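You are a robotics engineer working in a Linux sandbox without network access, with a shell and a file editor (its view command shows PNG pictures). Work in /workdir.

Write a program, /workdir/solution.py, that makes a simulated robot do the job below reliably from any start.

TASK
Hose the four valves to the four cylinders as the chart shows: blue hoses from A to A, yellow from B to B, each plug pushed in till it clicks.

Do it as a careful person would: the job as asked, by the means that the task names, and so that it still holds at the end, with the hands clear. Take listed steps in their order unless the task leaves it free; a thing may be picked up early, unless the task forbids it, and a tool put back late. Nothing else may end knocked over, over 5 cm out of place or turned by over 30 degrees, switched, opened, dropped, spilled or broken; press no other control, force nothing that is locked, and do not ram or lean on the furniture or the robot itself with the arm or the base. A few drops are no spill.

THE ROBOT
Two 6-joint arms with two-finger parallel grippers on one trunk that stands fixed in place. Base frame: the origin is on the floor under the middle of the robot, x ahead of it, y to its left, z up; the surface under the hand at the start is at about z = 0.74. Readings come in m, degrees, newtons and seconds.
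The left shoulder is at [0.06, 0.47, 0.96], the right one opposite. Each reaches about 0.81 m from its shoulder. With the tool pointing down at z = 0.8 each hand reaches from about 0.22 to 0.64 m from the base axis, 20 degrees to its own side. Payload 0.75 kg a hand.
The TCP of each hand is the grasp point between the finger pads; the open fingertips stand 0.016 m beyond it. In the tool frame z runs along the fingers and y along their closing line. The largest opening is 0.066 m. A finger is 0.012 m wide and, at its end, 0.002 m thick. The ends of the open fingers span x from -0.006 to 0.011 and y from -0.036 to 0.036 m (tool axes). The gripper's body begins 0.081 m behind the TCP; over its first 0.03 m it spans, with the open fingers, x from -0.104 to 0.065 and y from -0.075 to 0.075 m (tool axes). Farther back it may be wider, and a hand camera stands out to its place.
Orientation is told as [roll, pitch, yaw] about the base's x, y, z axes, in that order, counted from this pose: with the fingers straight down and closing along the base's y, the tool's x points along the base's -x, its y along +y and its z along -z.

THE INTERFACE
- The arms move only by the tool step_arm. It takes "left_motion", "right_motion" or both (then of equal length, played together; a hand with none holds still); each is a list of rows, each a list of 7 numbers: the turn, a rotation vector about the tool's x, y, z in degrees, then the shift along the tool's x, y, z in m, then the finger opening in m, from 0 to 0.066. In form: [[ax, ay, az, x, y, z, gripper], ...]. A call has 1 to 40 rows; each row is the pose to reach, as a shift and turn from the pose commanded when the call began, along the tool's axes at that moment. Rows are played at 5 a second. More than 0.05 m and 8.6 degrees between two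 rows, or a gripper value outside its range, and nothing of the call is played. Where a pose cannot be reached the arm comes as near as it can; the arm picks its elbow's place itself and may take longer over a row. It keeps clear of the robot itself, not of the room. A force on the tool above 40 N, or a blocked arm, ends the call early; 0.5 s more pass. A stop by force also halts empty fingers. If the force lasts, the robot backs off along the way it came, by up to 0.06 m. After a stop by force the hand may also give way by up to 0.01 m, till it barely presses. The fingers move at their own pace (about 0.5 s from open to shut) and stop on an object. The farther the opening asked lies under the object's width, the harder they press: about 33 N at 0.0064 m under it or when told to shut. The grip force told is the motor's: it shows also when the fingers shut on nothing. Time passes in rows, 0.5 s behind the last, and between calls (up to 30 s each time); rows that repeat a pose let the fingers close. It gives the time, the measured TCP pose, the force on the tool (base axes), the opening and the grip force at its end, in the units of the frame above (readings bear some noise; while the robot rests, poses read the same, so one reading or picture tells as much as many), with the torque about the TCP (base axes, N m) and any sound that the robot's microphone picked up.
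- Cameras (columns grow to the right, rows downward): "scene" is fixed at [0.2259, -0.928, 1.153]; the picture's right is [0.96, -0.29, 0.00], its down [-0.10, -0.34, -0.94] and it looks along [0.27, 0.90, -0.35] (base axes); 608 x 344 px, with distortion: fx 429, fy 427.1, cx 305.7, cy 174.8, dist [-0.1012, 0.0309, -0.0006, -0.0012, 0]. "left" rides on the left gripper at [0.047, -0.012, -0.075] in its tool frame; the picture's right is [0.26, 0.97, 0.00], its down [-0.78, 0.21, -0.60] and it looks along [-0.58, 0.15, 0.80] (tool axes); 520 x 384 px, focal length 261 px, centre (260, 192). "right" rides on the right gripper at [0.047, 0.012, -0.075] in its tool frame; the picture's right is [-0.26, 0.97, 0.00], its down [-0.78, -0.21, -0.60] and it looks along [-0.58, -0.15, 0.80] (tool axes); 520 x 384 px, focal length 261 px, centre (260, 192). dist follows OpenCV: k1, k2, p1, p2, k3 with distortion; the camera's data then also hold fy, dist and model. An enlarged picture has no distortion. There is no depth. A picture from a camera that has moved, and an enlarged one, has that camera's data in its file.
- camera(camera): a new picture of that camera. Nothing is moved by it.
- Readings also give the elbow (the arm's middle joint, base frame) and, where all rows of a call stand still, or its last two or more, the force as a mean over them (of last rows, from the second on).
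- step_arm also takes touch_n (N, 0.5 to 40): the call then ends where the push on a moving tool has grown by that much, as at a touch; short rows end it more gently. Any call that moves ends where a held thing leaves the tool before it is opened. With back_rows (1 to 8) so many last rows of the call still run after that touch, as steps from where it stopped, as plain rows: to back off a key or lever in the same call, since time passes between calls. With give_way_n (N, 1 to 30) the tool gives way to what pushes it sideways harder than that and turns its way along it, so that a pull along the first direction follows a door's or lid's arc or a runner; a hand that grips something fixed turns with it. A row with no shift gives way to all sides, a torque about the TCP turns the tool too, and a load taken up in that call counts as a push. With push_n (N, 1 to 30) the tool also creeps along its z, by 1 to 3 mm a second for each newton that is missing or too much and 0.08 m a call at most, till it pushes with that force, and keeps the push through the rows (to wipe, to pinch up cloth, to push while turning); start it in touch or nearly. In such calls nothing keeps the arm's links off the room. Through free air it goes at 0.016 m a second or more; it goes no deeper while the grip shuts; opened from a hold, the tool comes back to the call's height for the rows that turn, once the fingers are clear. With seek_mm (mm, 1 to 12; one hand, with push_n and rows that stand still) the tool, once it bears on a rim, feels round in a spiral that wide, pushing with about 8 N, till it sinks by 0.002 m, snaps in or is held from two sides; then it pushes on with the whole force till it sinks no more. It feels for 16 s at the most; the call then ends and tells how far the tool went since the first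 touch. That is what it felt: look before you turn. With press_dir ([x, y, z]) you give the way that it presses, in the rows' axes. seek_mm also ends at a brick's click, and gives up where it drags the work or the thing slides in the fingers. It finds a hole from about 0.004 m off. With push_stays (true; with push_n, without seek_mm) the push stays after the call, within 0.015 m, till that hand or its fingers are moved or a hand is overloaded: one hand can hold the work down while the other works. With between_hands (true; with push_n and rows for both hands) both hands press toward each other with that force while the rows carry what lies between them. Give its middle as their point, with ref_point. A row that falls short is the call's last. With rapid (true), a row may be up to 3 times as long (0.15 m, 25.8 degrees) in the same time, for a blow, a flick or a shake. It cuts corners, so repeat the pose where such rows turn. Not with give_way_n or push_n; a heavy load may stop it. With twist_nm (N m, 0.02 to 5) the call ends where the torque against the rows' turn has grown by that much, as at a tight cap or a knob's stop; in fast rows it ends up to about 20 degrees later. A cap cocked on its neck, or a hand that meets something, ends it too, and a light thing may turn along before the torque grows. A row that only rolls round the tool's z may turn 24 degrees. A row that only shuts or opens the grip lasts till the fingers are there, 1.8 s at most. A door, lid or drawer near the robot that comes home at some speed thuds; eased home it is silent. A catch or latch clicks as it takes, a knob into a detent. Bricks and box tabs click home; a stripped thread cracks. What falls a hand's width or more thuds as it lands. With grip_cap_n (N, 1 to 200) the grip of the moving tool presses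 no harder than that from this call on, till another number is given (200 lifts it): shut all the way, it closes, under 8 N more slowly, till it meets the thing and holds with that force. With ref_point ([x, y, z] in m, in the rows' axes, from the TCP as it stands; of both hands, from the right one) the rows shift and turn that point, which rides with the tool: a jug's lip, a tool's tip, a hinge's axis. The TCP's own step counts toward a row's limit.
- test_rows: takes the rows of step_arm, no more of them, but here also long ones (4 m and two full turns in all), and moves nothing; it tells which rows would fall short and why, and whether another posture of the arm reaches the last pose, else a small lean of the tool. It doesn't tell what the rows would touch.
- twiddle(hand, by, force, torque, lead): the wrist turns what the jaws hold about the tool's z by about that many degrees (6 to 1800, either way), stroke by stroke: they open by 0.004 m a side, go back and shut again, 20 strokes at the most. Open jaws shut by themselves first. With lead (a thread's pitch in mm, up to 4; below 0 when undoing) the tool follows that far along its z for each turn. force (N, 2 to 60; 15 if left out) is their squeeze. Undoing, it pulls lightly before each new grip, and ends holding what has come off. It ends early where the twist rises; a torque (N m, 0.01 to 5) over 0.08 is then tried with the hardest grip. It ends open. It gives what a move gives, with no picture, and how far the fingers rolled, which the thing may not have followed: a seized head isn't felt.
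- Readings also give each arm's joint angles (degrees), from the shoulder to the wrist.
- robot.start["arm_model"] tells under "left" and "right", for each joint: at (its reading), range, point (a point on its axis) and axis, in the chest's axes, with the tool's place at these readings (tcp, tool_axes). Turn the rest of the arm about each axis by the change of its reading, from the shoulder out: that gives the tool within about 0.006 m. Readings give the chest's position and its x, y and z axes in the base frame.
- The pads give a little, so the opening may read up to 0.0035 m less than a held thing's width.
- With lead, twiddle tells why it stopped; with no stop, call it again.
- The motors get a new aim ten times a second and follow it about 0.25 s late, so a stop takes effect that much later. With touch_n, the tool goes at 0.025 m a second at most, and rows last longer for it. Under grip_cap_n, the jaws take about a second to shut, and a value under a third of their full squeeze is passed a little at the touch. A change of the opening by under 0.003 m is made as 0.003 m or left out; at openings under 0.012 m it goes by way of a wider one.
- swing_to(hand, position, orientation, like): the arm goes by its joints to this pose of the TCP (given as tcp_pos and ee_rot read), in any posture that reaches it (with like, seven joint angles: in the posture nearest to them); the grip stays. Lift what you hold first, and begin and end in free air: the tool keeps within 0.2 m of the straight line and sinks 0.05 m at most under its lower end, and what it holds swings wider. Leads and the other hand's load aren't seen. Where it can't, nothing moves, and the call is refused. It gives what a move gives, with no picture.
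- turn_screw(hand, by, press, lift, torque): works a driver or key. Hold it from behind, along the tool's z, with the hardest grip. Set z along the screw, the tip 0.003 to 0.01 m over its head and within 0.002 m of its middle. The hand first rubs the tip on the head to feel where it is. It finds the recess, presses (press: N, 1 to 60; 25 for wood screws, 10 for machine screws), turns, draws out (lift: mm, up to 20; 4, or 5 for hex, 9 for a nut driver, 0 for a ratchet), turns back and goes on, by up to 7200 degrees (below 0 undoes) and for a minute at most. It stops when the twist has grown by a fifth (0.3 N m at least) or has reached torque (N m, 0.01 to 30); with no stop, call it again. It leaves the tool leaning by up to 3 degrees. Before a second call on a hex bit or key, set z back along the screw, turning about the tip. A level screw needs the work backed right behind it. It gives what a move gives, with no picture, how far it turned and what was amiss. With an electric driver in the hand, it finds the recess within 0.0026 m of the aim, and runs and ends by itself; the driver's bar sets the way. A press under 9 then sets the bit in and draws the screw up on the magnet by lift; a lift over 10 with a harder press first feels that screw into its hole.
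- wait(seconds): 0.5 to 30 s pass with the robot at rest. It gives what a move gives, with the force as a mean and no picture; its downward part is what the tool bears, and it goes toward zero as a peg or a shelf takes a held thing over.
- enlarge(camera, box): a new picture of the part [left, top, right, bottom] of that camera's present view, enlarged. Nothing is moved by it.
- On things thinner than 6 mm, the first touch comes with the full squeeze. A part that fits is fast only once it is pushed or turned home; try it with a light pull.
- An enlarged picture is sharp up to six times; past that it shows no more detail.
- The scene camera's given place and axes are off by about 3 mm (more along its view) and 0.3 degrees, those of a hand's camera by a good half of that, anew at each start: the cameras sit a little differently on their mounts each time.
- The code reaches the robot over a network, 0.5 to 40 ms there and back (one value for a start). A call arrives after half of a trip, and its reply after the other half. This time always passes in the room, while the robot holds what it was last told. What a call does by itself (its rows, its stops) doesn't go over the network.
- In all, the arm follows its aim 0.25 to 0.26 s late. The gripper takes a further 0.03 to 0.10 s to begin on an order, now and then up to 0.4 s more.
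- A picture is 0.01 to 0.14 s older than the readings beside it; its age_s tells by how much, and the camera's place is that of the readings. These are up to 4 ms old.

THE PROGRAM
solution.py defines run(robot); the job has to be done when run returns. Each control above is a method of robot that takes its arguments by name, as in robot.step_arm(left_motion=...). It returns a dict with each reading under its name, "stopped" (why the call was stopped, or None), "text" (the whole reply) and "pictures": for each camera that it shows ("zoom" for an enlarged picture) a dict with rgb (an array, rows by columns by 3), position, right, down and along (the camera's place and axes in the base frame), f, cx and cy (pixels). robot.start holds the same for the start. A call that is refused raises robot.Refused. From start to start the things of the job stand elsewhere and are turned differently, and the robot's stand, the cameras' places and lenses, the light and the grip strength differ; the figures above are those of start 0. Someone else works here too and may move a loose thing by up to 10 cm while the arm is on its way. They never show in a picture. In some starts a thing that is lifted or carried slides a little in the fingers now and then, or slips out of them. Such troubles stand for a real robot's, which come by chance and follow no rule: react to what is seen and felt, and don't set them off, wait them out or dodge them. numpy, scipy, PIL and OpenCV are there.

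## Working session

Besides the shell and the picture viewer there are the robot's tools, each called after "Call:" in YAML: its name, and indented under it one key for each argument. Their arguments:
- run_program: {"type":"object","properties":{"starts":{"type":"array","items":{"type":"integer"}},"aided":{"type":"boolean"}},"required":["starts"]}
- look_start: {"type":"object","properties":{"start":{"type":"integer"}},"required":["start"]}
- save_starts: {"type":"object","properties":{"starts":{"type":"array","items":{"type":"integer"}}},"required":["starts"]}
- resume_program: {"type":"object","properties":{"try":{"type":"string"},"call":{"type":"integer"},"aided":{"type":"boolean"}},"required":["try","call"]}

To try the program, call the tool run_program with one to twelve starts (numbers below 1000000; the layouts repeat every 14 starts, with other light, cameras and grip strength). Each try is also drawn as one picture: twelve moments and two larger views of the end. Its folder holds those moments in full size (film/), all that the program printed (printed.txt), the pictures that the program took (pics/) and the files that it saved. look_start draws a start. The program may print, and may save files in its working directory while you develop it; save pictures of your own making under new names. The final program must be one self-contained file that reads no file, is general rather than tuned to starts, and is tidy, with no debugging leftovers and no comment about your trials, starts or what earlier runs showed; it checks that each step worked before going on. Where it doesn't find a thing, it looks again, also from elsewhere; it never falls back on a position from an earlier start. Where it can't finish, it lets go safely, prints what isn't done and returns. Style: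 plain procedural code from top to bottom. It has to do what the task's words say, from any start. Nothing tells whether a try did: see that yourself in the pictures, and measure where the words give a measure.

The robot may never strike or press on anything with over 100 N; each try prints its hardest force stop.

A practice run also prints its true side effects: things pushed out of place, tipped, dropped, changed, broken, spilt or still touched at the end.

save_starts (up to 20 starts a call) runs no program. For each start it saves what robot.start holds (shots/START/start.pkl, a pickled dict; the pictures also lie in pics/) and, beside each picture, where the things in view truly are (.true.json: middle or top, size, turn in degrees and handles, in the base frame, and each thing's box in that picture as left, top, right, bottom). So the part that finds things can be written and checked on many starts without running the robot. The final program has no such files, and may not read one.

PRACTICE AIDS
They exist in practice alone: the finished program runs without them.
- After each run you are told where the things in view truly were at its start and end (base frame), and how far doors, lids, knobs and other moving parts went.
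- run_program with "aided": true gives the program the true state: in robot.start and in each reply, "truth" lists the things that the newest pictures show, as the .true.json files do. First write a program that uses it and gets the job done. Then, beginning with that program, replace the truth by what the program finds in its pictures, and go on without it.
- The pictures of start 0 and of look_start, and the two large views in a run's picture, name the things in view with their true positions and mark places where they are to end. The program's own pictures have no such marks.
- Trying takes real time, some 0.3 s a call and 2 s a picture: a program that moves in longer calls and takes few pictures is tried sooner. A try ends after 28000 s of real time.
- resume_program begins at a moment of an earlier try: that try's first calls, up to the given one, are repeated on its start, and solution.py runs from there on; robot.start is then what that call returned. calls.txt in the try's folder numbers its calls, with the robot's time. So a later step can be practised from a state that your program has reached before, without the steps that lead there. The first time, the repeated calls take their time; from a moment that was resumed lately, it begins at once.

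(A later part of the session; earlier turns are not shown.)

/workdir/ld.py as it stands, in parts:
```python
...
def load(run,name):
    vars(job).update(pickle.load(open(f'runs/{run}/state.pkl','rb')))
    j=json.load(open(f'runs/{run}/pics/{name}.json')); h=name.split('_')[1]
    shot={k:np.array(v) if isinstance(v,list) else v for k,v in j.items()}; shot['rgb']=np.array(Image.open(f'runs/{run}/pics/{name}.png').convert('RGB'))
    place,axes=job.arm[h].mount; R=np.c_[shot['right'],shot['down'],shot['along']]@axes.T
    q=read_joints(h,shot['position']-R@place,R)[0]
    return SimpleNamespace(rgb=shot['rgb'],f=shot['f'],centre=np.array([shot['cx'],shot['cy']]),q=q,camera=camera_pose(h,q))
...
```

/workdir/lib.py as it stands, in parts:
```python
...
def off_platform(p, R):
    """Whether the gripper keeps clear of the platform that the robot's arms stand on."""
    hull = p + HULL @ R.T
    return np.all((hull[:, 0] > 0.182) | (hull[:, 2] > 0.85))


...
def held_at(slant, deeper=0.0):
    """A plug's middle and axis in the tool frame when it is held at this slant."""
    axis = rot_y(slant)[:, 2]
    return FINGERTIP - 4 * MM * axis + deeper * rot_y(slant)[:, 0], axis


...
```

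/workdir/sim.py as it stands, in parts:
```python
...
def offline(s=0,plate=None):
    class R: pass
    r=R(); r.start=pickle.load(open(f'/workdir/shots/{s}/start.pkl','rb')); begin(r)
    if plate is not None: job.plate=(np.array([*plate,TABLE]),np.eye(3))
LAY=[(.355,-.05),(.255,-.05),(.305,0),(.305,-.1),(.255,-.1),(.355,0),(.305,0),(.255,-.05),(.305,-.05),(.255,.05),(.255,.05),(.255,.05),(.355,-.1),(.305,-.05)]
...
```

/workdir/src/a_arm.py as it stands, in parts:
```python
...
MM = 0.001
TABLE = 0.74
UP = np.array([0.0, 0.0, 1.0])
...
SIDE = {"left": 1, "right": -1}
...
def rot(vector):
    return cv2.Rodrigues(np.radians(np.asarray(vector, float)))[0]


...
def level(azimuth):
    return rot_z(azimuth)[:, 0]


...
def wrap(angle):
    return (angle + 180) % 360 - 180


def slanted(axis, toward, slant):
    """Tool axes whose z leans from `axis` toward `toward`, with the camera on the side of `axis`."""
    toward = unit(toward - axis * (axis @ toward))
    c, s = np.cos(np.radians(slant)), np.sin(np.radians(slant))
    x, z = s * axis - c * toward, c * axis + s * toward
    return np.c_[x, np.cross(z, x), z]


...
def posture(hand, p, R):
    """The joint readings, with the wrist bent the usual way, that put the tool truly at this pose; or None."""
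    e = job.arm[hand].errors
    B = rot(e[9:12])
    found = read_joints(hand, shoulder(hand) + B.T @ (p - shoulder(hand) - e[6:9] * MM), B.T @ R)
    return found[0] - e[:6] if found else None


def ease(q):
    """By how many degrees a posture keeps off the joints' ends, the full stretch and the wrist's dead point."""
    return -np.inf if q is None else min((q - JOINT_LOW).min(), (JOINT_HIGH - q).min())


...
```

```bash
cd /workdir && cat src/e_steps.py; echo ------------; cat src/f_job.py; echo ------------; cat dev_tail.py
```

```text
# ---------------------------------------------------------------- getting ready

# Outer points of the gripper in the tool frame: fingertips, bar, camera and the bracket opposite it.
HULL = np.array([(x, s * y, z) for s in (-1, 1) for x, y, z in (
    (2, 36, 16), (30, 75, -81), (-30, 75, -81), (66, 25, -72), (-104, 21, -98), (-104, 21, -140))]) * MM


def off_platform(p, R):
    """Whether the gripper keeps clear of the platform that the robot's arms stand on."""
    hull = p + HULL @ R.T
    return np.all((hull[:, 0] > 0.182) | (hull[:, 2] > 0.85))


def parked(hand):
    p = np.array([0.33, 0.28 * SIDE[hand], 1.04])
    return posture(hand, p, slanted(-UP, level(heading(hand, p)), 15))


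def viewpoints(hand, target, count):
    """Postures, as unlike each other as can be, from which the hand's camera sees the target."""
    found = []
    for swing, slant, roll, distance in itertools.product((0, -30, 30), (15, 0, 30, -15), (0, -40, 40, -80, 80),
                                                          (0.33, 0.28)):
        R = slanted(-UP, level(heading(hand, target) + swing), slant) @ rot_z(roll)
        p = aimed(hand, R, target, distance)
        q, hull = posture(hand, p, R), p + HULL @ R.T
        if ease(q) > 5 and hull[:, 2].min() > TABLE + 0.13 and hull[:, 0].max() < target[0] + 0.12:
            found.append(q)
    chosen = found[:1]
    while len(chosen) < min(count, len(found)):
        chosen.append(max(found, key=lambda q: min(np.linalg.norm((q - c) * [2, 2, 2, 2, 2, 0.7]) for c in chosen)))
    return chosen


def find_plate():
    """Finds the plate and calibrates both arms on it."""
    for hand in HANDS:
        swing(hand, parked(hand))
    for hand in HANDS:
        for x, y in ((0.43, 0), (0.4, 0.12), (0.4, -0.12), (0.52, 0), (0.33, 0)):
            target = on_plate(*PLATE_MIDDLE / MM) if job.plate else np.array([x, y, TABLE + 0.04])
            views = viewpoints(hand, target, 1)
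            if views and travel({hand: views}) and note_plate(hand, shoot(hand), rough=True):
                calibrate()
                break
        else:
            return False
        left_over = viewpoints(hand, on_plate(*PLATE_MIDDLE / MM), 7)[1:]
        while left_over:
            left_over.sort(key=lambda q: np.abs(q - joints(hand)).max())
            travel({hand: [left_over.pop(0)]})
            picture = shoot(hand)
            if note_plate(hand, picture) or note_plate(hand, picture, rough=True):
                calibrate()
        travel({hand: [parked(hand)]})
    return all(sum(view[0] == hand for view in job.views) >= 4 for hand in HANDS)


# ---------------------------------------------------------------- planning

SLANTS = (48, 56)
FINGERTIP = np.array([7, 0, 16]) * MM
AJAR = 0.024
COLOURS = {"A": "blue", "B": "yellow"}
PORTS = [(kind, k, letter) for kind in ("valve", "cylinder") for k in range(4) for letter in "AB"]


def port_place(port):
    kind, k, letter = port
    if kind == "valve":
        return on_plate(VALVE_X[letter], VALVE_Y[k], VALVE_TOP)
    return on_plate(CYLINDER_X[letter], CYLINDER_Y[k], CYLINDER_TOP)


def held_at(slant, deeper=0.0):
    """A plug's middle and axis in the tool frame when it is held at this slant."""
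    axis = rot_y(slant)[:, 2]
    return FINGERTIP - 4 * MM * axis + deeper * rot_y(slant)[:, 0], axis


def upright(held, tip, azimuth):
    """The tool pose that holds a plug upright with the stem's end at `tip`."""
    centre, axis = held
    R = slanted(-UP, level(azimuth), 90) @ slanted(axis, UP, 90).T
    return tip - R @ (centre + STEM_END * axis), R


def gripper_balls(hand):
    """Middles, in the tool frame, and radii of balls that cover the camera, the bar and the half-open fingers."""
    balls = [(52, -14 * SIDE[hand], -86, 21)] + [(0, y, -105, 32) for y in (-50, 0, 50)]
    balls += [(2.5, s * (AJAR / 2 / MM + 1.5 + 0.22 * back), 16 - back, 5.5 + 0.22 * back)
              for s in (-1, 1) for back in (15, 30, 45, 60)]
    return np.array(balls)[:, :3] * MM, np.array(balls)[:, 3] * MM


def approaches(hand, port, held):
    """Azimuths from which a hand can plug a port, the cost of each, and what a plug in each other port adds."""
    place, others = port_place(port), np.array([port_place(other) for other in PORTS])
    (middles, radii), found = gripper_balls(hand), []
    for azimuth in np.arange(-95, 1, 5) * SIDE[hand]:
        p, R = upright(held, place - 0.011 * UP, azimuth)
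        room = min(ease(posture(hand, p + height * UP, R)) for height in (0, 0.06))
        if room < 0 or not off_platform(p, R):
            continue
        offsets = (p + middles @ R.T)[:, None] - others

        def crowding(height, radius):
            gaps = np.hypot(np.linalg.norm(offsets[..., :2], axis=2), np.maximum(offsets[..., 2] - height, 0))
            return np.maximum(6 - ((gaps - radii[:, None]).min(0) - radius) / MM, 0) ** 2

        sight = np.linspace(place, p + R @ job.arm[hand].mount[0], 12)[3:, None, :2] - others[:, :2]
        hiding = np.maximum(14 - np.linalg.norm(sight, axis=2).min(0) / MM, 0) ** 2
        added = (crowding(0.024, SLEEVE_RADIUS) + 0.05 * crowding(0.06, 0.004) + hiding) * [o != port for o in PORTS]
        found.append((azimuth, 0.3 * max(12 - room, 0) ** 2 + crowding(-0.008, 0.008).clip(0, 400)[
            [o != port for o in PORTS]].sum(), added))
    return [np.array(column) for column in zip(*found)]


def best_approach(options, taken):
    """The cost and azimuth of the best approach while these ports have plugs in them."""
    if not options:
        return 1e6, None
    azimuths, costs, added = options
    costs = costs + added @ [port in taken for port in PORTS]
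    return costs.min(), azimuths[costs.argmin()]


def plan(links):
    """Orders the hoses so that the hands meet no earlier plug; gives (hand, port, slant) twice for each."""
    options = {(hand, port, slant): approaches(hand, port, held_at(slant))
               for hand in HANDS for link in links for port in link for slant in SLANTS}

    def end(hand, port, taken):
        cost, slant = min((best_approach(options[hand, port, slant], taken)[0] + 4 * (slant - SLANTS[0]), slant)
                          for slant in SLANTS)
        return cost, (hand, port, slant)

    @functools.cache
    def rest(left):
        if not left:
            return 0, []
        taken, choices = set(job.seated).union(*(link for link in links if link not in left)), []
        for link in left:
            later_cost, later = rest(tuple(other for other in left if other != link))
            for hand, ports in itertools.product(HANDS, (link, link[::-1])):
                first, second = end(hand, ports[0], taken), end(OTHER[hand], ports[1], taken | {ports[0]})
                choices.append((first[0] + second[0] + later_cost, [(first[1], second[1])] + later))
        return min(choices, key=lambda choice: choice[0])

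    print('plan cost', round(rest(tuple(links))[0]))  #DEV
    return rest(tuple(links))[1]
------------


# ---------------------------------------------------------------- taking the plugs


def around(centre, axis, spreads, lean):
    """A prior that keeps a plug near a place (spread in mm) and a direction (spread in degrees)."""
    return lambda c, a: np.r_[(c - centre) / MM / spreads, np.degrees(a - axis) / lean]


def pick_pose(hand, plug):
    R = slanted(level(azimuth_of(plug.axis)), -UP, SLANT)
    return plug.centre - R @ held_at(SLANT, -1.5 * MM)[0], R


def survey(hand, colour):
    R = slanted(level(-90 * SIDE[hand]), -UP, SLANT)
    travel({hand: [posture(hand, aimed(hand, R, on_plate(150, 260 * SIDE[hand], 6), 0.3, (0, -100)), R)]})
    return plugs_on_table(shoot(hand), colour)


def pick(hand, colour, plug):
    p, R = pick_pose(hand, plug)
    travel({hand: [posture(hand, p + 0.1 * UP, R), posture(hand, p + 0.04 * UP, R)]})
    picture = close_up(hand, plug.centre, 0.04)
    score, centre, axis = spot_plug(picture, colour, plug.centre, plug.axis, 0.012, (-10, 0, 10))
    centre, axis, share = fit_plug([picture], colour, centre, axis, lying)
    log('pick', hand, [picture], colour, centre, axis)  #DEV
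    print('close', round(score, 2), round(share, 2), np.round((centre - plug.centre) * 1000, 1), axis)  #DEV
    plug.centre, plug.axis = centre, axis
    p, R = pick_pose(hand, plug)
    job.arm[hand].opening = AJAR
    settle(hand, p + 0.018 * UP, R, -UP)
    glide(hand, p, R)
    print('at plug', np.round((pose(hand)[0] - p) * 1000, 1))  #DEV
    p, R = pose(hand)
    job.arm[hand].plug = R.T @ (centre - p) * [1, 0, 1], unit(R.T @ axis * [1, 0, 1])
    grip(hand, 0)
    print('opening', opening(hand), job.arm[hand].plug)  #DEV
    glide(hand, p + 0.1 * UP, R, 0.015)


def plug_of(hand):
    p, R = pose(hand)
    return p + R @ job.arm[hand].plug[0], R @ job.arm[hand].plug[1]


def measure_held(hand, colour, watcher=None):
    p, R = pose(hand)
    centre, axis = plug_of(hand)
    pictures = [close_up(h, centre, 0.03) for h in (hand, watcher) if h]

    def prior(c, a):
        return np.r_[(c - centre) @ R / MM / [3, 0.8, 3], np.degrees(a - axis) @ R / [3, 0.8, 3]]

    c, a, share = fit_plug(pictures, colour, centre, axis, prior, (p, R), (3, 2, 1.4, 1, 0.7, 0.5))
    log('held', hand, pictures, colour, c, a)  #DEV
    job.arm[hand].plug = R.T @ (c - p), R.T @ a
    print('held', hand, round(share, 2), np.round((c - centre) @ R * 1000, 1), np.round(np.degrees(a - axis) @ R, 1))  #DEV


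def dangle(hand):
    site = np.array([0.33, 0.08 * SIDE[hand], TABLE + 0.19])
    axis = level(heading(hand, site) - 15 * SIDE[hand])
    R = slanted(axis, -UP, 40)
    over = site + 0.05 * axis + 0.32 * UP
    aside = over + [0.03, 0.17 * SIDE[hand], -0.03]
    route = [posture(hand, aside, R), posture(hand, over, R)]
    other = OTHER[hand]
    along = level(heading(other, site) + 20 * SIDE[other])
    R = slanted(-UP, along, SLANT)
    travel({hand: route, other: [posture(other, site - 0.09 * along, R)]}, step=0.02)
    return site


def catch(hand, colour, site):
    job.reply = job.robot.wait(seconds=2)
    last = None
    for k in range(6):
        picture = close_up(hand, site, 0.08 if last is None else 0.035)
        score, centre, axis = spot_plug(picture, colour, site, -UP, 0.08 if last is None else 0.03, (0,), (0.75, 0.87, 1, 1.15, 1.3) if last is None else (0.93, 1, 1.07))
        centre, axis, share = fit_plug([picture], colour, centre, axis, around(centre, -UP, 20, 3))
        log('hang', hand, [picture], colour, centre, axis)  #DEV
        print('hang', job.reply['time_s'], round(score, 2), round(share, 2), np.round((centre - site) * 1000, 1), axis)  #DEV
        site = centre
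        if last is not None and k > 1 and np.linalg.norm(centre - last) < 0.002:
            break
        last = centre
        job.reply = job.robot.wait(seconds=0.5)
    along = level(heading(hand, site) + 20 * SIDE[hand])
    R = slanted(-UP, along, SLANT)
    p = centre - R @ held_at(SLANT, 1.5 * MM)[0]
    settle(hand, p - 0.03 * along, R, along)
    picture = close_up(hand, centre, 0.03)
    centre, axis, share = fit_plug([picture], colour, centre, axis, around(centre, -UP, 5, 3), None, (4, 3, 2, 1.4, 1, 0.7, 0.5))
    log('hang', hand, [picture], colour, centre, axis)  #DEV
    print('near', round(share, 2), np.round((centre - site) * 1000, 1), axis)  #DEV
    p = centre - R @ held_at(SLANT, 1.5 * MM)[0]
    job.arm[hand].opening = AJAR
    glide(hand, p, R)
    print('at plug', np.round((pose(hand)[0] - p) * 1000, 1))  #DEV
    p, R = pose(hand)
    job.arm[hand].plug = R.T @ (centre - p) * [1, 0, 1], unit(R.T @ axis * [1, 0, 1])
    grip(hand, 0)
    print('opening', opening(hand), job.arm[hand].plug)  #DEV


------------


import pickle, time, os
np.set_printoptions(precision=4, suppress=True, linewidth=160)
LOG=[]
def save(name):
    pickle.dump({k: v for k, v in vars(job).items() if k not in ('robot', 'reply', 'edges')}, open(name, 'wb'))
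def restore(robot,name):
    vars(job).update(pickle.load(open(name,'rb'))); job.robot=robot; job.reply=robot.start
def log(kind,hand,pictures,colour,c,a):
    LOG.append(dict(kind=kind,hand=hand,pictures=pictures,colour=colour,c=c,a=a,pose=pose(hand),t=job.reply['time_s'],plate=job.plate,plug=getattr(job.arm[hand],'plug',None)))
    pickle.dump(LOG[-1],open('log_%03d.pkl'%len(LOG),'wb'))
def peek(P,half):
    pic=job.scene; d=np.asarray(P)-pic['position']; z=d@pic['along']; u=np.array([pic['cx']+pic['f']*(d@pic['right'])/z,pic['cy']+pic['f']*(d@pic['down'])/z]); s=half*pic['f']/z
    try: job.robot.enlarge(camera='scene',box=[int(b) for b in (max(0,u[0]-s*1.77),max(0,u[1]-s),min(608,u[0]+s*1.77),min(344,u[1]+s))])
    except Exception as e: print('peek',e)
NOTES=[]
def note(kind,*a):
    r=job.reply
    NOTES.append((kind,r['time_s'],a,{h:(joints(h),r[h+'_force'],r[h+'_moment'],r[h+'_opening'],r[h+'_finger_force']) for h in HANDS},r.get('heard')))
def dump(): pickle.dump(NOTES,open('notes.pkl','wb'))
```

```bash
cd /workdir; echo ------------; cat tail_ins.py; echo -----------; cat sim.py; cat ld.py
```

```text
------------
def portof(n):
    if n[0].isdigit(): return on_plate(VALVE_X[n[1]],VALVE_Y[int(n[0])-1],VALVE_TOP)
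    return on_plate(CYLINDER_X[n[1]],CYLINDER_Y['SHJP'.index(n[0])],CYLINDER_TOP)
def best_az(h,P):
    h0=heading(h,P)
    return max((h0+d for d in range(-40,41,5)),key=lambda az:min(ease(posture(h,*upright(h,P+dz*UP,az))) for dz in (-0.01,0.05))-0.1*abs(az-h0))
def tip_of(h):
    c,a=plug_of(h); return c+STEM_END*a
def look(h,colour,P):
    p,R=pose(h); c0,a0=plug_of(h)
    pic=close_up(h,c0+0.006*a0,0.03)
    c,a,s=fit_plug([pic],colour,c0,a0,lambda c,a: np.r_[(c-c0)@R/MM/[3,0.8,3],np.degrees(a-a0)@R/[3,1,3]],(p,R),(3,2,1.4,1,.7,.5))
    log('held',h,[pic],colour,c,a); LOG[-1]['port']=P
    job.arm[h].plug=R.T@(c-p),R.T@a
    hole,hs=fit_hole(pic,P)
    print('look',h,round(s,2),((c-c0)@R*1000).round(1),(np.degrees(a-a0)@R).round(1),'hole',round(hs,2),((hole-P)*1000).round(1))
    return hole
def attempt(h,hole,az,off,wig):
    F=rot_z(az); aim=hole+F@np.array([*off,0])*MM
    m=settle(h,*upright(h,aim+0.0025*UP,az),-UP,0.0008)
    route=[posture(h,*upright(h,aim-z*MM*UP,az)) for z in (0,3,6)]
    follow(h,route); t=(tip_of(h)-hole)@F*1000; note('try',h,off,m,t)
    out=f'off {off} miss {(m@F*1000).round(1)} tip {t.round(1)}'
    if t[2]>-2 and wig:
        route=[posture(h,*upright(h,aim+F@np.array([2.2*np.sin(k*np.pi/4),1.2*np.sin(k*np.pi/2),-6])*MM,az)) for k in range(1,9)]
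        follow(h,route); t=(tip_of(h)-hole)@F*1000; out+=f' wig {t.round(1)}'; note('wig',h,off,t)
    print(out)
    return t[2]<-2
def click(h,hole,az):
    p0,R0=upright(h,hole-0.009*UP,az); q0=posture(h,p0,R0); F=rot_z(az)
    J=jacobian(h,q0); r=hole-p0; extra=np.zeros(6)
    for f in (4,8,12,16,20,24,28,32):
        dq=np.degrees(J.T@np.r_[-f*UP,np.cross(r,-f*UP)]/JOINT_STIFFNESS)
        end=q0+lead(h,q0,np.sign(dq))+job.arm[h].bias+dq
        ok=play({h:list(np.linspace(job.arm[h].command,end,4)[1:])}); p,R=pose(h); note('push',h,f)
        print(f,((tip_of(h)-hole)@F*1000).round(1),((R0@turn(R0,R))@F).round(1),(job.reply[h+'_force']@F).round(0),job.reply.get('heard'))
        if not ok or job.reply.get('heard'): break
    end=q0+lead(h,q0)+job.arm[h].bias
    play({h:list(np.linspace(job.arm[h].command,end,5)[1:])})
def trial(h,colour,P):
    az=best_az(h,P)
    travel({h:[posture(h,*upright(h,P+0.08*UP,az)),posture(h,*upright(h,P+0.03*UP,az))]})
    settle(h,*upright(h,P+0.006*UP,az),-UP,0.002); print(h,joints(h).round(0))
    hole=look(h,colour,P)
    for off in ((0,0),(1.2,0),(-1.2,0),(0,1.2),(0,-1.2),(0,0),(0,0),(0,0)):
        ok=attempt(h,hole,az,off,True)
        n=sum(1 for x in NOTES if x[0]=='try' and x[2][0]==h)
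        if ok and n>5: break
        glide(h,*upright(h,hole+0.005*UP,az))
    click(h,hole,az); look(h,colour,P)
    grip(h,0.022); p,R=pose(h); glide(h,p-0.04*R[:,2]+0.02*UP,R,0.015)
def hose(colour,ends):
    X='left' if colour=='blue' else 'right'; Y=OTHER[X]
    job.arm[X].opening=job.arm[Y].opening=WIDE_OPEN
    plugs=[p for p in survey(X,colour) if ease(posture(X,*pick_pose(X,p)))>0 and off_platform(*pick_pose(X,p))]
    pick(X,colour,min(plugs,key=lambda p:p.clutter+0.05*p.centre[0]))
    site=dangle(X); catch(Y,colour,site)
    c=plug_of(Y)[0]
    mid=c+0.15*level(heading(X,c)+180)+0.05*UP
    p,R=pose(X)
    travel({X:[posture(X,p-0.06*UP+0.04*level(heading(X,c)+180),R),posture(X,*upright(X,mid,best_az(X,mid)))]})
    (h1,n1),(h2,n2)=ends; P1,P2=portof(n1),portof(n2)
    W=P1-0.15*level(heading(h2,P1))+0.07*UP
    travel({h1:[posture(h1,*upright(h1,P1+0.1*UP,best_az(h1,P1)))],h2:[posture(h2,*upright(h2,W,best_az(h2,W)))]})
    trial(h1,colour,P1); travel({h1:[parked(h1)]})
    trial(h2,colour,P2); travel({h2:[parked(h2)]})
def run(robot):
    begin(robot); job.scene={k:v for k,v in robot.start['pictures']['scene'].items() if k!='rgb'}
    try:
        find_plate(); save('state.pkl')
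        hose('blue',[('left','HA'),('right','1A')])
    finally: dump()
-----------
from lib import *
import pickle
np.set_printoptions(precision=4,suppress=True,linewidth=160)
def offline(s=0,plate=None):
    class R: pass
    r=R(); r.start=pickle.load(open(f'/workdir/shots/{s}/start.pkl','rb')); begin(r)
    if plate is not None: job.plate=(np.array([*plate,TABLE]),np.eye(3))
LAY=[(.355,-.05),(.255,-.05),(.305,0),(.305,-.1),(.255,-.1),(.355,0),(.305,0),(.255,-.05),(.305,-.05),(.255,.05),(.255,.05),(.255,.05),(.355,-.1),(.305,-.05)]
from PIL import Image
def draw_fit(e,c,a,size=300,half=0.028):
    pic=e.picture; u0=project(pic,c); s=size/2/(half*pic.f/np.linalg.norm(c-pic.camera[0]))
    A=np.array([[s,0,size/2-s*(u0[0]-.5)],[0,s,size/2-s*(u0[1]-.5)]]); im=cv2.warpAffine(pic.rgb,A,(size,size),flags=cv2.INTER_CUBIC)
    im=np.uint8(255*(im/255.)**0.7)
    for u in project(pic,outline(pic.camera[0],c,a)[0]): cv2.circle(im,np.int32((u-u0)*s+size/2),1,(255,0,0),-1)
    for u,w in zip(e.goals,e.weights):
        if w>0.03: cv2.circle(im,np.int32((u-u0)*s+size/2),1,(0,255,0),-1)
    return im
def sheet(ims,cols,out='/workdir/m.png'):
    h=max(i.shape[0] for i in ims); w=max(i.shape[1] for i in ims); W=np.zeros((h*((len(ims)+cols-1)//cols),w*cols,3),np.uint8)
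    for k,i in enumerate(ims): W[k//cols*h:k//cols*h+i.shape[0],k%cols*w:k%cols*w+i.shape[1]]=i
    Image.fromarray(W).save(out)
from sim import *
import json,glob
def load(run,name):
    vars(job).update(pickle.load(open(f'runs/{run}/state.pkl','rb')))
    j=json.load(open(f'runs/{run}/pics/{name}.json')); h=name.split('_')[1]
    shot={k:np.array(v) if isinstance(v,list) else v for k,v in j.items()}; shot['rgb']=np.array(Image.open(f'runs/{run}/pics/{name}.png').convert('RGB'))
    place,axes=job.arm[h].mount; R=np.c_[shot['right'],shot['down'],shot['along']]@axes.T
    q=read_joints(h,shot['position']-R@place,R)[0]
    return SimpleNamespace(rgb=shot['rgb'],f=shot['f'],centre=np.array([shot['cx'],shot['cy']]),q=q,camera=camera_pose(h,q))
if __name__=='__main__':
    ims=[]
    for n in ('004_left','023_right','011_left','030_right','042_left','035_right'):
        pic=load('016_start2',n); ims.append(pic.rgb)
    sheet(ims,3)
```

View /workdir/start0/pics/000_scene.png

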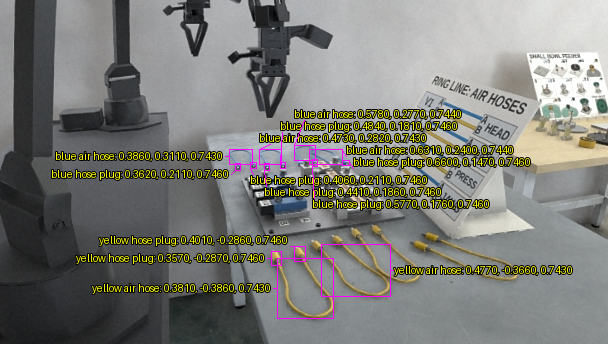

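```bash
cd /workdir && ls runs | tail -30; ls runs/016_start2 | head -40; ls shots/0 shots/0/pics; python3 -c "
import json,glob
f=glob.glob('shots/0/pics/*scene*.true.json')+glob.glob('shots/0/*scene*.true.json')
print(f); d=json.load(open(f[0]))
for t in (d if isinstance(d,list) else d['things']): print(t)
" | cut -c1-260; nproc
```

```text
002_start0
003_start0
004_start0
005_start0
006_start0
006_start1
006_start3
007_start0
008_start0
009_start3
009_start5
010_start10
010_start12
010_start6
011_start1
012_start1
013_start5
014_start13
015_start1
015_start11
016_start13
016_start2
016_start6
016_start8
017_start2
calls.txt
film
film.png
log_001.pkl
log_002.pkl
log_003.pkl
log_004.pkl
log_005.pkl
log_006.pkl
log_007.pkl
log_008.pkl
log_009.pkl
notes.pkl
pics
printed.txt
solution.py
state.pkl
shots/0:
pics
start.pkl

shots/0/pics:
000_left.json
000_left.png
000_left.true.json
000_right.json
000_right.png
000_right.true.json
000_scene.json
000_scene.png
000_scene.true.json
['shots/0/pics/000_scene.true.json']
{'name': 'blue air hose', 'centre': [0.386, 0.311, 0.743], 'corners': [[0.406, 0.23, 0.746], [0.403, 0.373, 0.742], [0.364, 0.369, 0.742], [0.362, 0.231, 0.746]], 'top_z': 0.746, 'box': [229, 149, 252, 164]}
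{'name': 'blue hose plug', 'centre': [0.362, 0.211, 0.746], 'size': [0.013, 0.013, 0.041], 'yaw': 5.0, 'tilt': 90, 'foot_top_z': [0.74, 0.753], 'box': [235, 163, 240, 170]}
{'name': 'blue hose plug', 'centre': [0.406, 0.211, 0.746], 'size': [0.013, 0.013, 0.041], 'yaw': 13.0, 'tilt': 90, 'foot_top_z': [0.74, 0.753], 'box': [250, 162, 256, 168]}
{'name': 'blue air hose', 'centre': [0.473, 0.282, 0.743], 'corners': [[0.496, 0.343, 0.742], [0.458, 0.342, 0.742], [0.443, 0.205, 0.746], [0.487, 0.2, 0.746]], 'top_z': 0.746, 'box': [259, 149, 281, 164]}
{'name': 'blue hose plug', 'centre': [0.441, 0.186, 0.746], 'size': [0.013, 0.013, 0.041], 'yaw': 0.0, 'tilt': 90, 'foot_top_z': [0.74, 0.753], 'box': [264, 163, 269, 170]}
{'name': 'blue hose plug', 'centre': [0.484, 0.181, 0.746], 'size': [0.013, 0.013, 0.041], 'yaw': 8.0, 'tilt': 90, 'foot_top_z': [0.74, 0.753], 'box': [280, 162, 285, 168]}
{'name': 'blue air hose', 'centre': [0.578, 0.277, 0.744], 'corners': [[0.607, 0.335, 0.747], [0.568, 0.337, 0.743], [0.54, 0.202, 0.746], [0.582, 0.195, 0.746]], 'top_z': 0.747, 'box': [294, 145, 315, 160]}
{'name': 'blue hose plug', 'centre': [0.536, 0.183, 0.746], 'size': [0.013, 0.013, 0.041], 'yaw': 169.0, 'tilt': 90, 'foot_top_z': [0.739, 0.754]}
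{'name': 'blue hose plug', 'centre': [0.577, 0.176, 0.746], 'size': [0.013, 0.013, 0.041], 'yaw': 167.0, 'tilt': 90, 'foot_top_z': [0.739, 0.754], 'box': [312, 159, 317, 166]}
{'name': 'blue air hose', 'centre': [0.631, 0.24, 0.744], 'corners': [[0.66, 0.166, 0.746], [0.636, 0.305, 0.742], [0.6, 0.291, 0.744], [0.619, 0.154, 0.746]], 'top_z': 0.746, 'box': [309, 149, 342, 164]}
{'name': 'blue hose plug', 'centre': [0.62, 0.135, 0.746], 'size': [0.013, 0.013, 0.041], 'yaw': 4.0, 'tilt': 90, 'foot_top_z': [0.739, 0.754]}
{'name': 'blue hose plug', 'centre': [0.66, 0.147, 0.746], 'size': [0.013, 0.013, 0.041], 'yaw': 0.0, 'tilt': 90, 'foot_top_z': [0.74, 0.753], 'box': [342, 160, 349, 165]}
{'name': 'yellow air hose', 'centre': [0.381, -0.386, 0.743], 'corners': [[0.405, -0.444, 0.742], [0.402, -0.306, 0.746], [0.357, -0.306, 0.746], [0.366, -0.449, 0.742]], 'top_z': 0.746, 'box': [277, 258, 333, 318]}
{'name': 'yellow hose plug', 'centre': [0.357, -0.287, 0.746], 'size': [0.013, 0.013, 0.041], 'yaw': 5.0, 'tilt': 90, 'foot_top_z': [0.74, 0.753], 'box': [271, 251, 281, 265]}
{'name': 'yellow hose plug', 'centre': [0.401, -0.286, 0.746], 'size': [0.013, 0.013, 0.041], 'yaw': 178.0, 'tilt': 90, 'foot_top_z': [0.74, 0.753], 'box': [294, 246, 305, 261]}
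{'name': 'yellow air hose', 'centre': [0.477, -0.366, 0.743], 'corners': [[0.511, -0.419, 0.742], [0.486, -0.283, 0.746], [0.442, -0.29, 0.746], [0.473, -0.43, 0.742]], 'top_z': 0.746, 'box': [321, 244, 390, 296]}
2
```

```bash
cd /workdir && cat > t.py <<'EOF'
from sim import *
import json,glob
for s in range(14):
    offline(s,LAY[s]); P={}
    for f in glob.glob(f'shots/{s}/pics/*.true.json'):
        d=json.load(open(f))
        for t in (d if isinstance(d,list) else d['things']):
            if 'plug' in t['name']: P[tuple(t['centre'])]=t
    out=[]
    for col,h in (('blue','left'),('yellow','right')):
        row=[]
        for c,t in sorted(P.items()):
            if col not in t['name']: continue
            az=wrap((t['yaw']+90)%180-90-90*SIDE[h]); ax=level(az); e=[]
            for roll in (0,12,24):
                R=rot(ax*roll*SIDE[h])@slanted(ax,-UP,48); p=np.array(c)-R@held_at(48,-1.5*MM)[0]
                R2=rot(-ax*roll*SIDE[h])@slanted(ax,-UP,48); p2=np.array(c)-R2@held_at(48,-1.5*MM)[0]
                e.append(max(ease(posture(h,p,R)) if off_platform(p,R) else -99,ease(posture(h,p2,R2)) if off_platform(p2,R2) else -99,-99))
            row.append(f'{c[0]:.2f},{c[1]-LAY[s][1]:.2f},{az:.0f}:'+'/'.join(f'{x:.0f}' for x in e))
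        print(s,LAY[s],col[0],'  '.join(row))
EOF
python3 t.py
```

```text
0 (0.355, -0.05) b 0.36,0.26,-85:25/32/29  0.41,0.26,-77:22/30/28  0.44,0.24,-90:28/24/21  0.48,0.23,-82:26/22/16  0.54,0.23,-101:12/17/20  0.58,0.23,-103:2/9/13  0.62,0.18,-86:-1/6/11  0.66,0.20,-90:-99/-7/2
0 (0.355, -0.05) y 0.36,-0.24,95:33/33/31  0.40,-0.24,88:32/31/29
1 (0.255, -0.05) b 0.24,0.25,-86:-99/-99/-99  0.28,0.25,-79:25/27/34  0.35,0.25,-96:29/32/28  0.38,0.25,-93:29/30/26  0.43,0.22,-74:18/27/25  0.47,0.22,-77:22/25/20  0.55,0.23,-66:18/19/14  0.58,0.25,-65:19/14/9
1 (0.255, -0.05) y 0.26,-0.22,87:-99/27/34  0.30,-0.22,80:26/31/35
2 (0.305, 0) b 0.32,0.23,-96:29/35/31  0.36,0.21,-89:27/33/29  0.40,0.23,-89:29/30/26  0.45,0.23,-82:27/27/23  0.48,0.22,-93:24/27/24  0.52,0.21,-85:21/24/19  0.58,0.22,-93:9/14/18  0.63,0.21,-85:4/10/14
2 (0.305, 0) y 0.31,-0.25,100:31/35/31  0.36,-0.24,94:30/33/30
3 (0.305, -0.1) b 0.33,0.26,-69:18/22/30  0.35,0.20,-95:23/28/23  0.37,0.28,-167:12/16/17  0.39,0.21,-95:26/24/19  0.46,0.24,-86:25/21/16  0.50,0.24,-62:10/21/20  0.58,0.24,-76:12/16/7  0.63,0.25,-68:8/12/2
3 (0.305, -0.1) y 0.28,-0.25,72:17/23/30  0.32,-0.28,72:25/32/36
4 (0.255, -0.1) b 0.31,0.27,-59:6/22/28  0.34,0.23,-80:17/24/29  0.39,0.23,-72:14/22/28  0.42,0.24,-83:21/26/22  0.46,0.24,-75:18/24/20  0.58,0.19,-95:-0/7/11  0.62,0.19,-87:-14/1/6
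4 (0.255, -0.1) y 0.32,-0.28,80:29/35/34  0.35,-0.22,90:32/35/31  0.36,-0.28,72:30/36/33
5 (0.355, 0) b 0.34,0.23,-110:34/32/32  0.38,0.21,-108:30/32/30  0.44,0.26,-106:25/28/30  0.49,0.27,-111:19/22/24  0.54,0.24,-86:20/23/22  0.58,0.22,-86:13/17/20  0.66,0.23,-99:-99/-8/2  0.70,0.22,-91:-99/-99/-6
5 (0.355, 0) y 0.34,-0.25,113:33/34/33  0.38,-0.24,114:29/32/32
6 (0.305, 0) b 0.28,0.22,-65:-99/25/29  0.33,0.23,-66:24/26/33  0.39,0.29,-108:31/33/34  0.43,0.23,-104:26/29/30  0.48,0.24,-119:15/20/22  0.53,0.26,-72:26/22/17  0.62,0.22,-87:3/10/14  0.67,0.22,-79:-5/4/9
6 (0.305, 0) y 0.36,-0.29,89:31/34/30  0.40,-0.30,31:-2/23/30
7 (0.255, -0.05) b 0.23,0.21,-74:-99/-99/-99  0.28,0.22,-66:-99/24/30  0.35,0.26,-101:32/31/29  0.40,0.26,-105:30/31/29  0.44,0.23,-86:27/26/21  0.48,0.22,-88:24/22/18  0.54,0.21,-81:19/19/12  0.58,0.21,-73:15/15/6
7 (0.255, -0.05) y 0.27,-0.22,96:26/33/35  0.31,-0.23,95:31/37/32
8 (0.305, -0.05) b 0.29,0.24,-103:29/34/30  0.34,0.22,-95:26/32/28  0.40,0.24,-90:28/29/24  0.44,0.24,-101:26/29/26  0.48,0.25,-88:25/23/20  0.52,0.23,-83:21/21/15  0.59,0.21,-63:17/13/7  0.63,0.23,-54:14/10/5
8 (0.305, -0.05) y 0.30,-0.26,100:33/37/33  0.34,-0.26,93:33/35/31
9 (0.255, 0.05) b 0.24,0.21,-88:-99/-99/31  0.28,0.20,-80:23/29/36  0.34,0.27,-114:34/36/35  0.38,0.26,-110:31/33/34  0.44,0.25,-67:23/31/28  0.47,0.27,-58:21/29/27  0.57,0.21,-78:18/21/18  0.62,0.21,-70:14/18/12
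9 (0.255, 0.05) y 0.23,-0.25,108:-99/34/33  0.27,-0.24,108:30/35/30
10 (0.255, 0.05) b 0.29,0.24,-31:-99/-99/-99  0.34,0.26,-98:35/34/30  0.38,0.27,-95:35/32/33  0.43,0.23,-81:29/30/26  0.48,0.23,-84:28/26/25  0.53,0.24,-92:19/23/25  0.58,0.23,-84:16/20/22
10 (0.255, 0.05) y 0.24,-0.27,112:31/37/33  0.27,-0.25,111:31/35/30  0.34,-0.26,69:21/25/33
11 (0.255, 0.05) b 0.24,0.23,-74:-99/-99/-99  0.29,0.24,-66:-99/21/27  0.35,0.22,-101:35/32/32  0.40,0.23,-99:32/32/31  0.43,0.22,-93:31/29/28  0.47,0.22,-77:28/27/22  0.58,0.20,-64:21/16/11  0.63,0.22,-57:17/13/7
11 (0.255, 0.05) y 0.24,-0.20,92:-99/27/34  0.29,-0.20,86:21/26/33
12 (0.355, -0.1) b 0.34,0.24,-58:9/18/26  0.37,0.27,-59:14/19/27  0.42,0.24,-72:14/23/25  0.46,0.24,-64:11/20/23  0.53,0.26,-67:16/19/15  0.57,0.27,-60:14/17/12  0.65,0.20,-76:-6/2/7  0.69,0.21,-68:-99/-6/0
12 (0.355, -0.1) y 0.34,-0.20,97:34/34/30  0.38,-0.20,91:33/32/31
13 (0.305, -0.05) b 0.28,0.19,-79:20/24/32  0.33,0.20,-45:-99/6/25  0.39,0.23,-55:14/18/27  0.43,0.25,-15:13/20/29  0.47,0.22,-73:19/26/21  0.51,0.23,-65:15/23/19  0.57,0.24,-99:8/13/17  0.61,0.23,-91:2/9/13
13 (0.305, -0.05) y 0.30,-0.20,92:28/33/33  0.34,-0.20,85:27/33/32
```

```bash
cd /workdir && head -12 runs/016_start2/calls.txt | cut -c1-150; ls runs/016_start2/pics | head -50 | tr '\n' ' '; df -h /workdir | tail -1; grep -h "hang\|near\|at plug" runs/016_start*/printed.txt runs/014*/printed.txt | cut -c1-120 | head -50
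```

```text
1 1.3 s swing_to
2 2.7 s swing_to
3 4.9 s step_arm
4 4.9 s camera
5 8.1 s step_arm
6 8.1 s camera
7 11.1 s step_arm
8 11.2 s camera
9 12.8 s step_arm
10 12.8 s camera
11 16.3 s step_arm
12 16.3 s camera
000_left.json 000_left.png 000_right.json 000_right.png 000_scene.json 000_scene.png 004_left.json 004_left.png 007_left.json 007_left.png 009_left.json 009_left.png 011_left.json 011_left.png 014_left.json 014_left.png 016_left.json 016_left.png 019_left.json 019_left.png 023_right.json 023_right.png 025_right.json 025_right.png 028_right.json 028_right.png 030_right.json 030_right.png 033_right.json 033_right.png 035_right.json 035_right.png 038_right.json 038_right.png 042_left.json 042_left.png 045_zoom.json 045_zoom.png 054_zoom.json 054_zoom.png 056_zoom.json 056_zoom.png 058_zoom.json 058_zoom.png 062_zoom.json 062_zoom.png 071_zoom.json 071_zoom.png 108_zoom.json 108_zoom.png /dev/vda        252G  1.7G   80G   3% /
at plug [-0.8 -0.8 -0.2]
hang 81.8 0.89 0.92 [ 6.3 19.9 -7.7] [ 0.035  -0.0054 -0.9994]
hang 82.8 0.95 0.76 [-2.1 -6.4 -0.2] [ 0.0582 -0.0307 -0.9978]
hang 83.9 0.94 0.69 [-0.1 -0.1 -0.1] [ 0.0487 -0.0249 -0.9985]
near 1.0 [ 0.2 -1.2  0.3] [ 0.0328 -0.0241 -0.9992]
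at plug [-0.6 -0.5  2.1]
at plug [-0.  -0.2 -0.7]
hang 82.1 0.86 0.93 [-1.3 -2.7 -8.1] [ 0.0178 -0.0694 -0.9974]
hang 83.2 0.91 0.89 [1.9 6.4 0.5] [ 0.0341 -0.0438 -0.9985]
hang 84.3 0.95 0.89 [0.4 1.2 0.1] [ 0.0354 -0.0426 -0.9985]
near 0.97 [0.5 0.8 0.2] [ 0.033  -0.0385 -0.9987]
at plug [-1.2  0.2  0.3]
at plug [ 1.3 -0.9 -1.8]
hang 85.5 0.9 0.88 [ 6.8 21.4 -7.1] [ 0.0175 -0.0137 -0.9998]
hang 86.6 0.97 0.73 [-2.8 -7.  -0. ] [ 0.0397 -0.0211 -0.999 ]
hang 87.7 0.94 0.72 [ 0.  -0.5 -0.1] [ 0.035  -0.0205 -0.9992]
near 0.96 [-0.5 -1.2  0.3] [ 0.0395 -0.0263 -0.9989]
at plug [-0.6 -1.1 -0.4]
at plug [-0.2 -0.   1. ]
hang 85.4 0.9 0.91 [ 1.6  0.5 -9.6] [ 0.024  -0.0623 -0.9978]
hang 86.5 0.92 0.99 [0.3 4.3 0.6] [ 0.0302 -0.0425 -0.9986]
hang 87.7 0.94 1.0 [-0.1 -0.1 -0. ] [ 0.0296 -0.043  -0.9986]
near 1.0 [0.5 1.2 0.2] [ 0.0288 -0.0437 -0.9986]
at plug [-1.2 -0.5  1.1]
at plug [-0.9 -0.6  0.8]
hang 80.8 0.88 0.72 [  6.9  24.8 -42.4] [ 0.0493 -0.0001 -0.9988]
hang 81.9 0.92 0.88 [-1.9 -6.9 -0.2] [ 0.0601  0.0134 -0.9981]
hang 82.9 0.88 0.86 [-0.3 -1.  -0.1] [ 0.0608  0.0094 -0.9981]
near 0.9 [-1.1 -3.4  1.3] [ 0.0515 -0.0055 -0.9987]
at plug [-1.2  1.1 -0.1]
at plug [-0.4 -0.9 -1.4]
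hang 194.9 0.8 0.88 [ 16.5 -14.6 -62.9] [ 0.0426  0.007  -0.9991]
hang 196.0 0.85 0.76 [-1.3  6.3 -0.4] [ 0.0512 -0.0027 -0.9987]
hang 197.1 0.83 0.67 [-0.1  1.1 -0.3] [ 0.0489  0.001  -0.9988]
near 0.84 [-1.6  2.3  2. ] [ 0.0527 -0.0049 -0.9986]
at plug [-0.3 -0.1  0.1]
```

```bash
cd /workdir && cat > t.py <<'EOF'
from sim import *
offline(0,(.305,-.05))
for x in (.33,.38,.43):
  for az in (70,85):
    for pitch in (10,20,30):
      out=[]
      for y in (0,.04,.08):
        site=np.array([x,y,TABLE+.18]); R=slanted(level(-az),-UP,pitch)
        q=posture('left',site+0.04*level(-az)+0.33*UP,R)
        R2=slanted(-UP,level(180-az-15),48)
        qs=[posture('right',site-b*level(180-az-15)-R2@held_at(48)[0],R2) for b in (0,.09)]
        out.append(f'{ease(q):4.0f} {min(map(ease,qs)):4.0f}')
      print(x,az,pitch,' | '.join(out), None if q is None else q.round(0), qs[0].round(0) if qs[0] is not None else None)
EOF
python3 t.py
```

```text
0.33 70 10    9   27 |   11   26 |   14   27 [ 48.  -6.  93.  57.  26. 122.] [ 54.  32.  81.  51.  39. -73.]
0.33 70 20   13   27 |   19   26 |   25   27 [ 49.  -4.  83.  34.  37. 144.] [ 54.  32.  81.  51.  39. -73.]
0.33 70 30    5   27 |   10   26 |   15   27 [ 50.   0.  72.  23.  51. 155.] [ 54.  32.  81.  51.  39. -73.]
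0.33 85 10   26   12 |   29   11 |   33   10 [ 42.  -2.  88.  71.  45. 107.] [ 59.  28.  87.  42.  24. -54.]
0.33 85 20   36   12 |   37   11 |   40   10 [ 43.  -0.  79.  53.  52. 124.] [ 59.  28.  87.  42.  24. -54.]
0.33 85 30   22   12 |   29   11 |   34   10 [ 45.   4.  68.  39.  62. 136.] [ 59.  28.  87.  42.  24. -54.]
0.38 70 10   15   33 |   16   32 |   19   30 [ 42.   0.  85.  62.  31. 117.] [ 50.  38.  70.  48.  45. -72.]
0.38 70 20   18   33 |   25   32 |   30   30 [ 43.   3.  75.  40.  42. 138.] [ 50.  38.  70.  48.  45. -72.]
0.38 70 30    9   33 |   15   32 |   20   30 [ 44.   8.  63.  27.  56. 150.] [ 50.  38.  70.  48.  45. -72.]
0.38 85 10   32   17 |   35   17 |   38   16 [ 37.   5.  79.  72.  50. 107.] [ 54.  33.  79.  42.  30. -56.]
0.38 85 20   25   17 |   36   17 |   44   16 [ 38.   8.  69.  55.  57. 122.] [ 54.  33.  79.  42.  30. -56.]
0.38 85 30    1   17 |   20   17 |   31   16 [ 40.  12.  56.  42.  67. 134.] [ 54.  33.  79.  42.  30. -56.]
0.43 70 10   21   34 |   22   29 |   25   22 [ 37.   8.  75.  63.  37. 116.] [ 46.  46.  56.  45.  52. -69.]
0.43 70 20   18   34 |   28   29 |   35   22 [ 38.  11.  64.  43.  47. 135.] [ 46.  46.  56.  45.  52. -69.]
0.43 70 30 -inf   34 |   11   29 |   22   22 [ 39.  17.  50.  30.  61. 148.] [ 46.  46.  56.  45.  52. -69.]
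0.43 85 10   23   23 |   34   22 |   42   21 [ 33.  14.  67.  71.  55. 109.] [ 49.  40.  67.  40.  36. -56.]
0.43 85 20    2   23 |   20   22 |   31   21 [ 34.  17.  56.  55.  62. 123.] [ 49.  40.  67.  40.  36. -56.]
0.43 85 30 -inf   23 | -inf   22 |   13   21 [ 36.  24.  38.  43.  75. 136.] [ 49.  40.  67.  40.  36. -56.]
```

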